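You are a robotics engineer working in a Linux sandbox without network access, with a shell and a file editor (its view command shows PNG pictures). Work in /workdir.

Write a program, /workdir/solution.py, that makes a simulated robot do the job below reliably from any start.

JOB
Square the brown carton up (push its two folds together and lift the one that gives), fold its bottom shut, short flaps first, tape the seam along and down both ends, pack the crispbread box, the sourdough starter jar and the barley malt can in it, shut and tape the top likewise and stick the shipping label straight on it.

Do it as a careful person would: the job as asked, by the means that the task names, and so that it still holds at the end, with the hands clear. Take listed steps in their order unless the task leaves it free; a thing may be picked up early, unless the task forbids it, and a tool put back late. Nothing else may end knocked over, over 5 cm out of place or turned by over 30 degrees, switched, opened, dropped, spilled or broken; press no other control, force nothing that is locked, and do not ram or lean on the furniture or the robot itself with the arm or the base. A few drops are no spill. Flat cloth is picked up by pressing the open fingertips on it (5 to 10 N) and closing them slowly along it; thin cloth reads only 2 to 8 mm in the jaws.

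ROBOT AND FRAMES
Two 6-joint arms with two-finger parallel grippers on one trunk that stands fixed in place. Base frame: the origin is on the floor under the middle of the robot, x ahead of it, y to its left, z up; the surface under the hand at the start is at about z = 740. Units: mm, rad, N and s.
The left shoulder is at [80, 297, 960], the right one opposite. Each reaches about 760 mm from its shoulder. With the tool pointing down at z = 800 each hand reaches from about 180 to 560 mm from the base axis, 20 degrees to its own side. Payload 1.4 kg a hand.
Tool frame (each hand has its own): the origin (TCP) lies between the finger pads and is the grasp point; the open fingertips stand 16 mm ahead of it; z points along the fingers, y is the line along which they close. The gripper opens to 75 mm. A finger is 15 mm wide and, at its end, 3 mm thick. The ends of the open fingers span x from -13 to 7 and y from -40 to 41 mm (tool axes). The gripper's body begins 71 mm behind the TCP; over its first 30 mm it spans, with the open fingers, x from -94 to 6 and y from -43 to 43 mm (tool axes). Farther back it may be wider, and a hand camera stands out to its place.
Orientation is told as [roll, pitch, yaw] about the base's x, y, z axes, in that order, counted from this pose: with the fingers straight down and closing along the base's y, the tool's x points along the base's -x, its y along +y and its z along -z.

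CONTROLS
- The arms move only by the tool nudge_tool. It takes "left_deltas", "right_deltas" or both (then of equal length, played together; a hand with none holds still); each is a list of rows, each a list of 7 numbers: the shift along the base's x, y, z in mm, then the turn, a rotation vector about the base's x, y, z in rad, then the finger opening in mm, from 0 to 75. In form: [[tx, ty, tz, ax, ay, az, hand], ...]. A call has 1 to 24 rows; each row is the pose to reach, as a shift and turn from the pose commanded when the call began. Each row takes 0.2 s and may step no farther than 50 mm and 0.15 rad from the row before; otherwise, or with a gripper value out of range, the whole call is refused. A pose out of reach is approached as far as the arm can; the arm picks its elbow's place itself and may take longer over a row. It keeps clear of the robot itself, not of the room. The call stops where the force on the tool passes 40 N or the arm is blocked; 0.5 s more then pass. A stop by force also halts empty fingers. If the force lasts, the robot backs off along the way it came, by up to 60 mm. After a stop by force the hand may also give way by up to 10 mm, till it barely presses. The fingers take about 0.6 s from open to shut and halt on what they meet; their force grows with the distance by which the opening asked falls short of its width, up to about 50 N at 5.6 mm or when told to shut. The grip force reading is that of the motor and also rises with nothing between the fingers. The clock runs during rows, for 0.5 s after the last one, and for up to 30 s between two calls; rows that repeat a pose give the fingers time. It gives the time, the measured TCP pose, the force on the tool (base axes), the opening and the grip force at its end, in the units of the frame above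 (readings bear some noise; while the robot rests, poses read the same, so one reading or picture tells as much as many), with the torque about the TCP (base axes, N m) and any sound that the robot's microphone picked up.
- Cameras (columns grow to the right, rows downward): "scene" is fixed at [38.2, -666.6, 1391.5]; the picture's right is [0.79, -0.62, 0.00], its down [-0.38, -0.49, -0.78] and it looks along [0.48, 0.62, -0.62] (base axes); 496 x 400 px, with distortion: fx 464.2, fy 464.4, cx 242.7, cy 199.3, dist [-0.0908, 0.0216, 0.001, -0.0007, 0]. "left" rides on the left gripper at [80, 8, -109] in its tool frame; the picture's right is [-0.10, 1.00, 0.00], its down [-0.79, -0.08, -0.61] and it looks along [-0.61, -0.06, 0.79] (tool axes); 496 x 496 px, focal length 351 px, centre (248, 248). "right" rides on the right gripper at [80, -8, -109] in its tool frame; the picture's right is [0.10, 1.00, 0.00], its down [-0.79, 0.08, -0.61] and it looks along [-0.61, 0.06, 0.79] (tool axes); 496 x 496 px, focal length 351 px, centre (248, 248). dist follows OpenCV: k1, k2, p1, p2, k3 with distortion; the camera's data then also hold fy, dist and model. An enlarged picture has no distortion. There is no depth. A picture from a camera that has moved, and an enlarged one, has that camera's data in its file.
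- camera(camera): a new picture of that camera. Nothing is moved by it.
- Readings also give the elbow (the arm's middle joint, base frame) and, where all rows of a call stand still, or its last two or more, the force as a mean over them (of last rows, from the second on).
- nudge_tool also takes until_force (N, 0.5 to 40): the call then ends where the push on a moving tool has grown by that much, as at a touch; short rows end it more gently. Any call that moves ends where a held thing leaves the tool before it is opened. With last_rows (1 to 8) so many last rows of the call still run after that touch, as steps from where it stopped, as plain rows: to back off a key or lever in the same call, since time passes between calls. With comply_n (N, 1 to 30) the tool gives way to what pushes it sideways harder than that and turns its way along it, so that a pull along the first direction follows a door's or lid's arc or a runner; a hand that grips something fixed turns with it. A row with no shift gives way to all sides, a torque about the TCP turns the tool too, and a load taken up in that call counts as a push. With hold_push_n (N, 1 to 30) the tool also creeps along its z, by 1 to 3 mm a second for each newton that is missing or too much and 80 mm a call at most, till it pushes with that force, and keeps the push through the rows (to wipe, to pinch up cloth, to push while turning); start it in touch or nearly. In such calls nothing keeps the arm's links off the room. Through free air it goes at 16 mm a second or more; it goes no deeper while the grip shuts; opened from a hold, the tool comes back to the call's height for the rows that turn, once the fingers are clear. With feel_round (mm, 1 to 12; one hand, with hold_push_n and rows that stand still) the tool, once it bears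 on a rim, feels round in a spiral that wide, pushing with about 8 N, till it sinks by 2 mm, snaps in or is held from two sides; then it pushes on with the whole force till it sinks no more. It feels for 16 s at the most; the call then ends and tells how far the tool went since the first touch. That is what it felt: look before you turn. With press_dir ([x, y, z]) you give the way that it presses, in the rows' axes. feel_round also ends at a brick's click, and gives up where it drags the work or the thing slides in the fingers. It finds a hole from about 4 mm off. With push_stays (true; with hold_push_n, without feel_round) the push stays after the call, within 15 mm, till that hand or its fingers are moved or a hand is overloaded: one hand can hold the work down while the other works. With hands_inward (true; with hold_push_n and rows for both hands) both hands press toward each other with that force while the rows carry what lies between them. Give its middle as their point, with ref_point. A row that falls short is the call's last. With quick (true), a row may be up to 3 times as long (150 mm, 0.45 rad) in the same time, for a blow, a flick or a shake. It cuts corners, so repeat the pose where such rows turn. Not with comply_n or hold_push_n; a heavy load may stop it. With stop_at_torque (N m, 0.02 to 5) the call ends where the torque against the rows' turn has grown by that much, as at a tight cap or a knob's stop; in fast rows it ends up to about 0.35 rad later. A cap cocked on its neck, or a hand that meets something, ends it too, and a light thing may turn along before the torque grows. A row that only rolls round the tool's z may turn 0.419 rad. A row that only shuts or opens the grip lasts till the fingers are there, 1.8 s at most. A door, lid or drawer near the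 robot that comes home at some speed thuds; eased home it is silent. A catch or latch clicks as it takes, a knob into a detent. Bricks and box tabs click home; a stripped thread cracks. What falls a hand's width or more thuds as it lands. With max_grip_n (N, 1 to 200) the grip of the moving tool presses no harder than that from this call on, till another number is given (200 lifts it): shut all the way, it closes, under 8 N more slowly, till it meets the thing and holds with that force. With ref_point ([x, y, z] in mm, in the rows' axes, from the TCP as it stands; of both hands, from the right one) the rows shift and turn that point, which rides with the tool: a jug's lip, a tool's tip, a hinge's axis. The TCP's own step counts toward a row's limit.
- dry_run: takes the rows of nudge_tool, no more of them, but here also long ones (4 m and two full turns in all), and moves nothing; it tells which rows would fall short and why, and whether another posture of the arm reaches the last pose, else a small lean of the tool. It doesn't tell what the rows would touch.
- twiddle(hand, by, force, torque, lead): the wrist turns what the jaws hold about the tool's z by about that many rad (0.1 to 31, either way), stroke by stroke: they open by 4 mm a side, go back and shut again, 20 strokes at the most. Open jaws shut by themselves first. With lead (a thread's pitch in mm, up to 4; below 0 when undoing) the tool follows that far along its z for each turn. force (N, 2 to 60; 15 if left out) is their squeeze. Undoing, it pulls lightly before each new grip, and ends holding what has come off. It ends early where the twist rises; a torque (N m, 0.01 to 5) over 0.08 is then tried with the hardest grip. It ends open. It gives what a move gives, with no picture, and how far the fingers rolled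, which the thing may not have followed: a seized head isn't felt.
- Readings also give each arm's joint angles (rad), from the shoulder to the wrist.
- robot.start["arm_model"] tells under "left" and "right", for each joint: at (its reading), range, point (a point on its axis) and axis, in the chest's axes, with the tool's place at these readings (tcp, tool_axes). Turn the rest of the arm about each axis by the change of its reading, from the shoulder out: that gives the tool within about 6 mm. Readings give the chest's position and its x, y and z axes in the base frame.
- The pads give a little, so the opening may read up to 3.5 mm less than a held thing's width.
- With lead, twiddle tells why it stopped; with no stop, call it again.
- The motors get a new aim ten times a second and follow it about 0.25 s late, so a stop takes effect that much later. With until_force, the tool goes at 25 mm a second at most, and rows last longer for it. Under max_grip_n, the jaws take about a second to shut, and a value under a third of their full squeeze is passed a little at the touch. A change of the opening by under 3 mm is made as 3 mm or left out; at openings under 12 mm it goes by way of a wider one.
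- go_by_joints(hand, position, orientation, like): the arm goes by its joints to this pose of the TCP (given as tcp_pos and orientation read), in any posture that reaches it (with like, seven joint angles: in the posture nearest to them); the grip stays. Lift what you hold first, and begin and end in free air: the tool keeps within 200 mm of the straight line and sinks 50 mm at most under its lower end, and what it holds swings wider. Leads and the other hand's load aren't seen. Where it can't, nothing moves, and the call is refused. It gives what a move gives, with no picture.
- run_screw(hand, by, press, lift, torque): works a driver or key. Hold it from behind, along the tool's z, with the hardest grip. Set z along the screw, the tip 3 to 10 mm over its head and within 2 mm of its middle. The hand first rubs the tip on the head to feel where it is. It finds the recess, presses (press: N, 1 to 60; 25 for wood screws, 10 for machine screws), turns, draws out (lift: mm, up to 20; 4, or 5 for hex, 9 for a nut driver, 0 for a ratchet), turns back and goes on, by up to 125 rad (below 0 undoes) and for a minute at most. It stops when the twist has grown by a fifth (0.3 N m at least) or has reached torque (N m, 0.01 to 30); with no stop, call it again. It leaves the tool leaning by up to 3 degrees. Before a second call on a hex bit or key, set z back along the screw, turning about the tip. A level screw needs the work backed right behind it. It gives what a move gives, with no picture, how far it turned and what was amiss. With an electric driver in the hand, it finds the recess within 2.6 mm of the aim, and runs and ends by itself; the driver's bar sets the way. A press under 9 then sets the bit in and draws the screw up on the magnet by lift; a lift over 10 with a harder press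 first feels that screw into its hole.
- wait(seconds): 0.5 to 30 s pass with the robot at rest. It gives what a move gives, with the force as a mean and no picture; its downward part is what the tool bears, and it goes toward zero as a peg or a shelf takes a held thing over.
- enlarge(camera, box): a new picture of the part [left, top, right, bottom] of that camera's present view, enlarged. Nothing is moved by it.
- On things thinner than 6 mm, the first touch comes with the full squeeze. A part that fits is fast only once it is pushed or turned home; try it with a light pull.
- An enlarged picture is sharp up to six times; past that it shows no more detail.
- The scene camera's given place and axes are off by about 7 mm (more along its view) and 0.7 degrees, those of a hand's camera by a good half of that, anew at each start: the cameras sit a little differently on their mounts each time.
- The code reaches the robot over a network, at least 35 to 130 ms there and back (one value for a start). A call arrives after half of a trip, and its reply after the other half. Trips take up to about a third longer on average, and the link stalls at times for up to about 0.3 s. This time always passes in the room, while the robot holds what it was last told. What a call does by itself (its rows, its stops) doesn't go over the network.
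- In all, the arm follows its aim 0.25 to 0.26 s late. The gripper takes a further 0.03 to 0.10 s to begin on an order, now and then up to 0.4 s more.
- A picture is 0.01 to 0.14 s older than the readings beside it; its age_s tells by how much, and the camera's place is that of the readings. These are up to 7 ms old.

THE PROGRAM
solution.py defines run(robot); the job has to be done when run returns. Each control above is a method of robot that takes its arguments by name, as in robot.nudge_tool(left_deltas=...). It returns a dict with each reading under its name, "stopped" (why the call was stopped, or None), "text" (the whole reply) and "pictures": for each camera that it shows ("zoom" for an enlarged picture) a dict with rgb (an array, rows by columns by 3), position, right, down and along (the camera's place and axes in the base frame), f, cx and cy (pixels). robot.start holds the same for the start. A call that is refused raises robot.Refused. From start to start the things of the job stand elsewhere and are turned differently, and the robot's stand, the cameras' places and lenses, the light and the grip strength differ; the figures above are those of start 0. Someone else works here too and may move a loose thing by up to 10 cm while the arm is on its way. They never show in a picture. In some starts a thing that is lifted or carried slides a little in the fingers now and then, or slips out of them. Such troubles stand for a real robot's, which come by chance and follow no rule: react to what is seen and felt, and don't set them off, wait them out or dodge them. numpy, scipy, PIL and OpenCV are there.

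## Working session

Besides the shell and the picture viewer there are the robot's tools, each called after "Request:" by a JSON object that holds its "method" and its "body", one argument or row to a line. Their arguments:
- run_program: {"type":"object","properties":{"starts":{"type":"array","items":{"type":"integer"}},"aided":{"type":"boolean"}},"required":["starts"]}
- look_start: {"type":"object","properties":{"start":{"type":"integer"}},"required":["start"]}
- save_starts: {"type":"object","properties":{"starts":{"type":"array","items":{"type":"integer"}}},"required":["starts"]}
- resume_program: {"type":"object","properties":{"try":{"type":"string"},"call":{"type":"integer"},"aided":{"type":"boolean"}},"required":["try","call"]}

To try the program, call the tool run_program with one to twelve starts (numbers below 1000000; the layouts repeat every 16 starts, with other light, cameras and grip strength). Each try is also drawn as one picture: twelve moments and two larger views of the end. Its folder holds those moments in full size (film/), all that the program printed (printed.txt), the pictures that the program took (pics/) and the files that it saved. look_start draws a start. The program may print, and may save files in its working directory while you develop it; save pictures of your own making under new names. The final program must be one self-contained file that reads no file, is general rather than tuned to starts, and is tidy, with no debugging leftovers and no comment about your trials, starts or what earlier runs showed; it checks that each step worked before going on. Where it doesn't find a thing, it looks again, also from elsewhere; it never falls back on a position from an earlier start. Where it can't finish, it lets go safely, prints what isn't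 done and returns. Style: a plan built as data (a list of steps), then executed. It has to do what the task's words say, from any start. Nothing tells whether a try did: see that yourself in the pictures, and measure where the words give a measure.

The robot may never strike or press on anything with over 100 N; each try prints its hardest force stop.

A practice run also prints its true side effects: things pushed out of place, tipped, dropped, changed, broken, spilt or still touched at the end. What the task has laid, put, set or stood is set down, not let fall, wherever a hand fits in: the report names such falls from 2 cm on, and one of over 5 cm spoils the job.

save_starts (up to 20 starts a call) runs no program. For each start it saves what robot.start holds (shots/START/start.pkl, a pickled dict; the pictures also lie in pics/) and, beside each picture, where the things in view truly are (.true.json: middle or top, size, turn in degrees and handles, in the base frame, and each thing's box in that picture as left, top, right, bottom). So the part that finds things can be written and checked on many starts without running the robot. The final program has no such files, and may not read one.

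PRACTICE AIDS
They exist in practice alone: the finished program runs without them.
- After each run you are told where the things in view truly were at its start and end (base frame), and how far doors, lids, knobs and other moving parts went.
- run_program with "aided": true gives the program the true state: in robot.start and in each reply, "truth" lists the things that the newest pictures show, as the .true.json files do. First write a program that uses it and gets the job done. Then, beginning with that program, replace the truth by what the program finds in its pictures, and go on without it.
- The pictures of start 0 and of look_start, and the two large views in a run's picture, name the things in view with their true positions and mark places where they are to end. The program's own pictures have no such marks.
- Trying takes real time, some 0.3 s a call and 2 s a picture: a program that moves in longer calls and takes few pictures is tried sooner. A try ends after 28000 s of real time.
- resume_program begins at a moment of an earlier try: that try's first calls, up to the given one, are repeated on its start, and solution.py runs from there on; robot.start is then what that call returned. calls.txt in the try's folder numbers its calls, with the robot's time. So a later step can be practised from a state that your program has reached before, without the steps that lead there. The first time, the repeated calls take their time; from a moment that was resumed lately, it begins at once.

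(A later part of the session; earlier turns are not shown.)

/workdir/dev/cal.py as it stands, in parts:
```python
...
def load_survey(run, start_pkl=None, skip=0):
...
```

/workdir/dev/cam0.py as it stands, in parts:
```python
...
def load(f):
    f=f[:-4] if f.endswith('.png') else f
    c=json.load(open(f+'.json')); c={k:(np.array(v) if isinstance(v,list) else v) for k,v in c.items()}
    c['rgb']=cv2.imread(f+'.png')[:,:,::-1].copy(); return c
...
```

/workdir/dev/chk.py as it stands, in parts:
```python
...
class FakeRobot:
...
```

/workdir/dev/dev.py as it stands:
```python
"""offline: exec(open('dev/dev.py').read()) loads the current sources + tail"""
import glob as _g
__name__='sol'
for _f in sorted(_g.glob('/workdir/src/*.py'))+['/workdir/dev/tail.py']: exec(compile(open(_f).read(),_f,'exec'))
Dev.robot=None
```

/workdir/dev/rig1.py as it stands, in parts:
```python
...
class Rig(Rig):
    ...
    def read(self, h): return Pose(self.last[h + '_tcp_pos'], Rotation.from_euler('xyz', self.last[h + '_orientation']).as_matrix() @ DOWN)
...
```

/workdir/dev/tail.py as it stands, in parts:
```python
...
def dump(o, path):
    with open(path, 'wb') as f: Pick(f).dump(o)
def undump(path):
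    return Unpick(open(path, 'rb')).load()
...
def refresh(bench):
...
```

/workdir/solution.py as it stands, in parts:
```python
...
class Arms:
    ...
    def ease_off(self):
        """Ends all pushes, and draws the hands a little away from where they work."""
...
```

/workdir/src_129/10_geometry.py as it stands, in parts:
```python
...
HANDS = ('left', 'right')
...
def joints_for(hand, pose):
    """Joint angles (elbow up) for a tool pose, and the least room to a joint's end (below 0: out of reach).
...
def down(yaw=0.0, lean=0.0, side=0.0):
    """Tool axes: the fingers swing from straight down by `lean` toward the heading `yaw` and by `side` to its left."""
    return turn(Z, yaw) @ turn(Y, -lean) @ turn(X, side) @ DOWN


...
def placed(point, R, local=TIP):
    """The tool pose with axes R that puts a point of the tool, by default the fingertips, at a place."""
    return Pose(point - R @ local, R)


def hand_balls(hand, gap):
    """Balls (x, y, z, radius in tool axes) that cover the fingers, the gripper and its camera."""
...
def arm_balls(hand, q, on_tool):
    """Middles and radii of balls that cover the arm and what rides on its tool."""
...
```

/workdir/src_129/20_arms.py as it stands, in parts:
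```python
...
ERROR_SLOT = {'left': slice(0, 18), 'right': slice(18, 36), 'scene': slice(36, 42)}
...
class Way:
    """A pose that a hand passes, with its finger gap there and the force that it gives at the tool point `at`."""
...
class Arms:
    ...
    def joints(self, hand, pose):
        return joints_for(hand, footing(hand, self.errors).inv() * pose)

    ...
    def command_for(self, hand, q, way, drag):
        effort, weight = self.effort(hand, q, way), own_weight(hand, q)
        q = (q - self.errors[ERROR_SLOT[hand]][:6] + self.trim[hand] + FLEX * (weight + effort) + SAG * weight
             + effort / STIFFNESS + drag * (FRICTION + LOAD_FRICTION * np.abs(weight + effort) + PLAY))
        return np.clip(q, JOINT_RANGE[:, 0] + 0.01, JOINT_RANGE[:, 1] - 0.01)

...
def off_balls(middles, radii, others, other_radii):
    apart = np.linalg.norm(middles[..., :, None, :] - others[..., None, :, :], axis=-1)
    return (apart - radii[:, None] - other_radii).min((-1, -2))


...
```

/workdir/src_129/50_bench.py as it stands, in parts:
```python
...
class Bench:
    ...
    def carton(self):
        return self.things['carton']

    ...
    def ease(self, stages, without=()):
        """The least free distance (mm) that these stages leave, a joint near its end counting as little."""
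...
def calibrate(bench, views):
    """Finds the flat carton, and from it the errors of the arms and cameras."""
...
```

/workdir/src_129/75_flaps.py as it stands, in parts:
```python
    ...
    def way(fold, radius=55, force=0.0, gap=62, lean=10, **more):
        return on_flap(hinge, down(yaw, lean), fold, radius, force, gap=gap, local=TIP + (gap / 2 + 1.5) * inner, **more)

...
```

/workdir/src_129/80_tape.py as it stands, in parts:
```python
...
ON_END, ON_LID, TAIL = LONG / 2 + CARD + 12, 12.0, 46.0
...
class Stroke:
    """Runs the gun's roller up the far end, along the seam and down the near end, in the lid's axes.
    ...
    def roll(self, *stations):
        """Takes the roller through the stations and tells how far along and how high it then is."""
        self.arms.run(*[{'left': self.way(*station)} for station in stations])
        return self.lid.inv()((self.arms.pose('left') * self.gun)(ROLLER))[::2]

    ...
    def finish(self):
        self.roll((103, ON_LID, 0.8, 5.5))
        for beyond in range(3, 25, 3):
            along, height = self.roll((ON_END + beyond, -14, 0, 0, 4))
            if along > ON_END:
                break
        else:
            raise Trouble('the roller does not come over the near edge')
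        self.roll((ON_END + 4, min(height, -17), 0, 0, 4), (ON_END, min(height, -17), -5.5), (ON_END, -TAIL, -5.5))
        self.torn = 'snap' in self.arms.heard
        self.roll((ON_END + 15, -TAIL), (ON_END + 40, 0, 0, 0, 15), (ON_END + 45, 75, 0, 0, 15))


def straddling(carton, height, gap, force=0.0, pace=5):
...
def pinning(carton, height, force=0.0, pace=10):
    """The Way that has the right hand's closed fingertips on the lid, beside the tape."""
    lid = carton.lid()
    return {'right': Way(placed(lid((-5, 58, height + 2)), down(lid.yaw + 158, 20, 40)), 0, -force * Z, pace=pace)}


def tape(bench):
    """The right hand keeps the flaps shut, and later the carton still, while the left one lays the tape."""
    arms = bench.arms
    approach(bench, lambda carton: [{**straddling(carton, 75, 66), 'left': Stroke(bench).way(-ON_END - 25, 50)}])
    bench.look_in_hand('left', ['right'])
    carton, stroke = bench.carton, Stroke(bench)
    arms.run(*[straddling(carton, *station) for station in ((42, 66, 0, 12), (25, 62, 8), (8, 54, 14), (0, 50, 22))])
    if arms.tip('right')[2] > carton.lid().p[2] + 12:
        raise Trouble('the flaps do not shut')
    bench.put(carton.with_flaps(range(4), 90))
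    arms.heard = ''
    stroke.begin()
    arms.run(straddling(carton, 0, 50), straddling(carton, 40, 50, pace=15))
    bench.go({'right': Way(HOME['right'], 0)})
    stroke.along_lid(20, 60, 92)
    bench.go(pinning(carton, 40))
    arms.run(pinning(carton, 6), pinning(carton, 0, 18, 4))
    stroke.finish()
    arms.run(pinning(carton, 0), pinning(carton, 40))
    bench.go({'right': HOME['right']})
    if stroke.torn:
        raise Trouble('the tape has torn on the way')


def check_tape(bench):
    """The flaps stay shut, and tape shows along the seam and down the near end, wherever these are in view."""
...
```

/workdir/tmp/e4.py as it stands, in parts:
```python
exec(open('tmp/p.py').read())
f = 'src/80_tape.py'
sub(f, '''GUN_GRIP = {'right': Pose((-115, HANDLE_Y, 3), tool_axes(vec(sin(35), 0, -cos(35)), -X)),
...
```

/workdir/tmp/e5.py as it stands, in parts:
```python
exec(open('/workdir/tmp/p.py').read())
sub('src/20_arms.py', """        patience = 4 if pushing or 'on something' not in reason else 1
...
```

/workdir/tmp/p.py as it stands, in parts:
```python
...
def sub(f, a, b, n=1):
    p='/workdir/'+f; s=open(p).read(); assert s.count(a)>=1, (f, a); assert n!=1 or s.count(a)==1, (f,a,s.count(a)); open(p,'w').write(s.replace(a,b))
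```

```bash
cd /workdir && cat > tmp/c4.py <<'EOF'
import sys
exec(open('/workdir/dev/cal.py').read())
for run in sys.argv[1:]:
    b, views = load_survey(run); calibrate(b, views); pickle.dump(b.arms.errors, open(f'/workdir/tmp/err_{run}.pkl', 'wb'))
EOF
(python3 tmp/c4.py 130_start174 130_start168 130_start169 130_start170 130_start171 >/dev/null 2>&1 & python3 tmp/c4.py 130_start172 130_start173 130_start175 130_start176 130_start177 >/dev/null 2>&1; wait)
cat > tmp/c5.py <<'EOF'
exec(open('/workdir/dev/chk.py').read())
ST = ((ON_END + 12, -14), (ON_END, -TAIL, -5.5), (ON_END + 40, 0))
def pin_at(carton, along, across, yaw, lean, side, force=18):
    lid = carton.lid(); return Way(placed(lid((along, across, 2)), down(lid.yaw + yaw, lean, side)), 0, -force * Z)
for f in ('/workdir/runs/112_start124/step8.pkl', '/workdir/runs/112_start124/step18.pkl'):
    Dev.robot = FakeRobot(); b, Dev.n, Dev.truth = undump(f); refresh(b); s = Stroke(b); c = b.carton; load = b.arms.load['left']
    def seps(pin):
        out = []
        for st in ST:
            w = s.way(*st); B = []
            for h, ww in (('left', w), ('right', pin)):
                q = b.arms.command_for(h, b.arms.joints(h, ww.pose)[0], ww, np.zeros(6)); B += list(arm_balls(h, q, hand_balls(h, 20 if h == 'left' else 0)))
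            out.append(int(off_balls(*B)))
        return out
    for e in sorted(glob.glob('/workdir/tmp/err_*.pkl')):
        b.arms.errors = pickle.load(open(e, 'rb'))
        print(e[-7:-4], seps(pin_at(c, -5, 58, 158, 20, 40)), [np.degrees(b.arms.errors[ERROR_SLOT[h]][:6]).round(1).tolist() for h in HANDS] if 'step8' in f else '')
    b.arms.errors = pickle.load(open('/workdir/tmp/err_130_start174.pkl', 'rb'))
    for v in ((-5, 58, 158, 20, 40), (-25, 58, 158, 20, 40), (-45, 58, 158, 20, 40), (-65, 58, 158, 20, 40), (-5, 58, 158, 20, 50), (-25, 58, 158, 20, 50), (-5, 58, 158, 10, 40), (-25, 58, 158, 10, 45), (-5, 58, 145, 20, 40), (-5, 58, 170, 20, 40), (-5, 58, 158, 30, 40)):
        p = pin_at(c, *v); print('   ', v, seps(p), 'room %.2f' % joints_for('right', p.pose)[1], 'ease %.0f' % b.ease([{'right': p}], ['carton']))
EOF
python3 tmp/c5.py 2>&1 | tail -44
```

```text
168 [64, 88, 61] [[1.0, -0.7, 0.9, 2.5, 0.9, 1.7], [1.1, -0.6, -0.1, 4.2, 1.8, 0.1]]
169 [61, 85, 58] [[0.3, -0.5, 0.2, -1.3, -0.3, 1.1], [0.4, -0.4, 0.1, -4.1, -0.8, 0.5]]
170 [63, 87, 60] [[-0.0, 0.3, 0.1, 0.7, -0.8, -0.3], [0.0, 0.4, 0.9, 2.2, -0.7, 1.9]]
171 [62, 84, 58] [[0.3, -0.4, 0.7, 2.2, 0.4, 0.1], [0.1, 0.3, 0.3, 2.1, -1.8, -2.2]]
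172 [63, 88, 61] [[-0.1, 0.0, 0.0, 2.2, -1.3, 0.1], [0.0, -0.9, -0.0, 4.8, -1.4, -1.5]]
173 [58, 81, 56] [[0.5, -0.5, -0.1, 3.6, -0.8, 4.4], [0.3, 0.0, 0.1, 3.0, -1.3, -0.0]]
174 [58, 81, 54] [[0.5, -0.2, -0.4, -4.1, 0.4, 1.9], [-0.3, -0.0, 0.6, -1.8, -1.6, 3.3]]
175 [69, 94, 65] [[0.5, 0.1, 0.3, 1.6, 0.5, -1.8], [0.7, -0.2, 0.5, -1.4, 1.3, -1.5]]
176 [63, 89, 59] [[0.4, -0.6, -0.1, 3.1, -1.2, 3.1], [0.9, -0.2, 0.2, -1.1, 0.8, 3.9]]
177 [68, 94, 64] [[0.2, 0.2, 0.1, 1.9, -1.0, -1.8], [0.4, -0.0, -0.0, -1.7, 1.4, 1.1]]
    (-5, 58, 158, 20, 40) [58, 81, 54] room 0.64 ease -85
    (-25, 58, 158, 20, 40) [55, 76, 52] room 0.46 ease -93
    (-45, 58, 158, 20, 40) [49, 71, 48] room 0.28 ease -86
    (-65, 58, 158, 20, 40) [46, 65, 56] room 0.10 ease -96
    (-5, 58, 158, 20, 50) [69, 93, 67] room 0.69 ease -83
    (-25, 58, 158, 20, 50) [66, 88, 63] room 0.51 ease -91
    (-5, 58, 158, 10, 40) [56, 81, 54] room 0.29 ease -97
    (-25, 58, 158, 10, 45) [56, 81, 62] room 0.15 ease -109
    (-5, 58, 145, 20, 40) [52, 73, 48] room 0.96 ease -76
    (-5, 58, 170, 20, 40) [56, 81, 54] room 0.30 ease -97
    (-5, 58, 158, 30, 40) [55, 75, 51] room 0.96 ease -81
168 [68, 95, 60] 
169 [65, 92, 57] 
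170 [67, 92, 58] 
171 [64, 91, 57] 
172 [68, 93, 59] 
173 [60, 87, 54] 
174 [61, 86, 53] 
175 [73, 101, 64] 
176 [68, 95, 58] 
177 [73, 100, 62] 
    (-5, 58, 158, 20, 40) [61, 86, 53] room 0.81 ease -70
    (-25, 58, 158, 20, 40) [56, 84, 49] room 0.62 ease -84
    (-45, 58, 158, 20, 40) [52, 78, 43] room 0.43 ease -90
    (-65, 58, 158, 20, 40) [42, 70, 33] room 0.24 ease -93
    (-5, 58, 158, 20, 50) [71, 96, 64] room 0.72 ease -65
    (-25, 58, 158, 20, 50) [66, 92, 60] room 0.64 ease -81
    (-5, 58, 158, 10, 40) [61, 89, 52] room 0.45 ease -94
    (-25, 58, 158, 10, 45) [56, 86, 46] room 0.29 ease -111
    (-5, 58, 145, 20, 40) [52, 74, 45] room 1.04 ease -81
    (-5, 58, 170, 20, 40) [60, 89, 52] room 0.46 ease -94
    (-5, 58, 158, 30, 40) [55, 75, 48] room 0.95 ease -84
```

```bash
cd /workdir && cat > tmp/e.py <<'EOF'
exec(open('/workdir/tmp/p.py').read())
sub('src/80_tape.py', """        self.torn = 'snap' in self.arms.heard
        self.roll((ON_END + 15, -TAIL),""", """        self.torn = 'snap' in self.arms.heard

    def leave(self):
        self.roll((ON_END + 15, -TAIL),""")
sub('src/80_tape.py', """    stroke.finish()
    arms.run(pinning(carton, 0), pinning(carton, 40))
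""", """    stroke.finish()
    try:
        stroke.leave()
        arms.run(pinning(carton, 0), pinning(carton, 40))
    except Trouble as mishap:
        print(f'The tape is laid, but the hands leave it by another way: {mishap}.')
        arms.ease_off()
""")
EOF
python3 tmp/e.py && dev/build final && cp solution.py solution_131.py && rm -rf src_131 && cp -r src src_131 && diff solution_129.py solution.py
```

```text
2607 lines
2241a2242,2243
> 
>     def leave(self):
2275c2277,2282
<     arms.run(pinning(carton, 0), pinning(carton, 40))
---
>     try:
>         stroke.leave()
>         arms.run(pinning(carton, 0), pinning(carton, 40))
>     except Trouble as mishap:
>         print(f'The tape is laid, but the hands leave it by another way: {mishap}.')
>         arms.ease_off()
```

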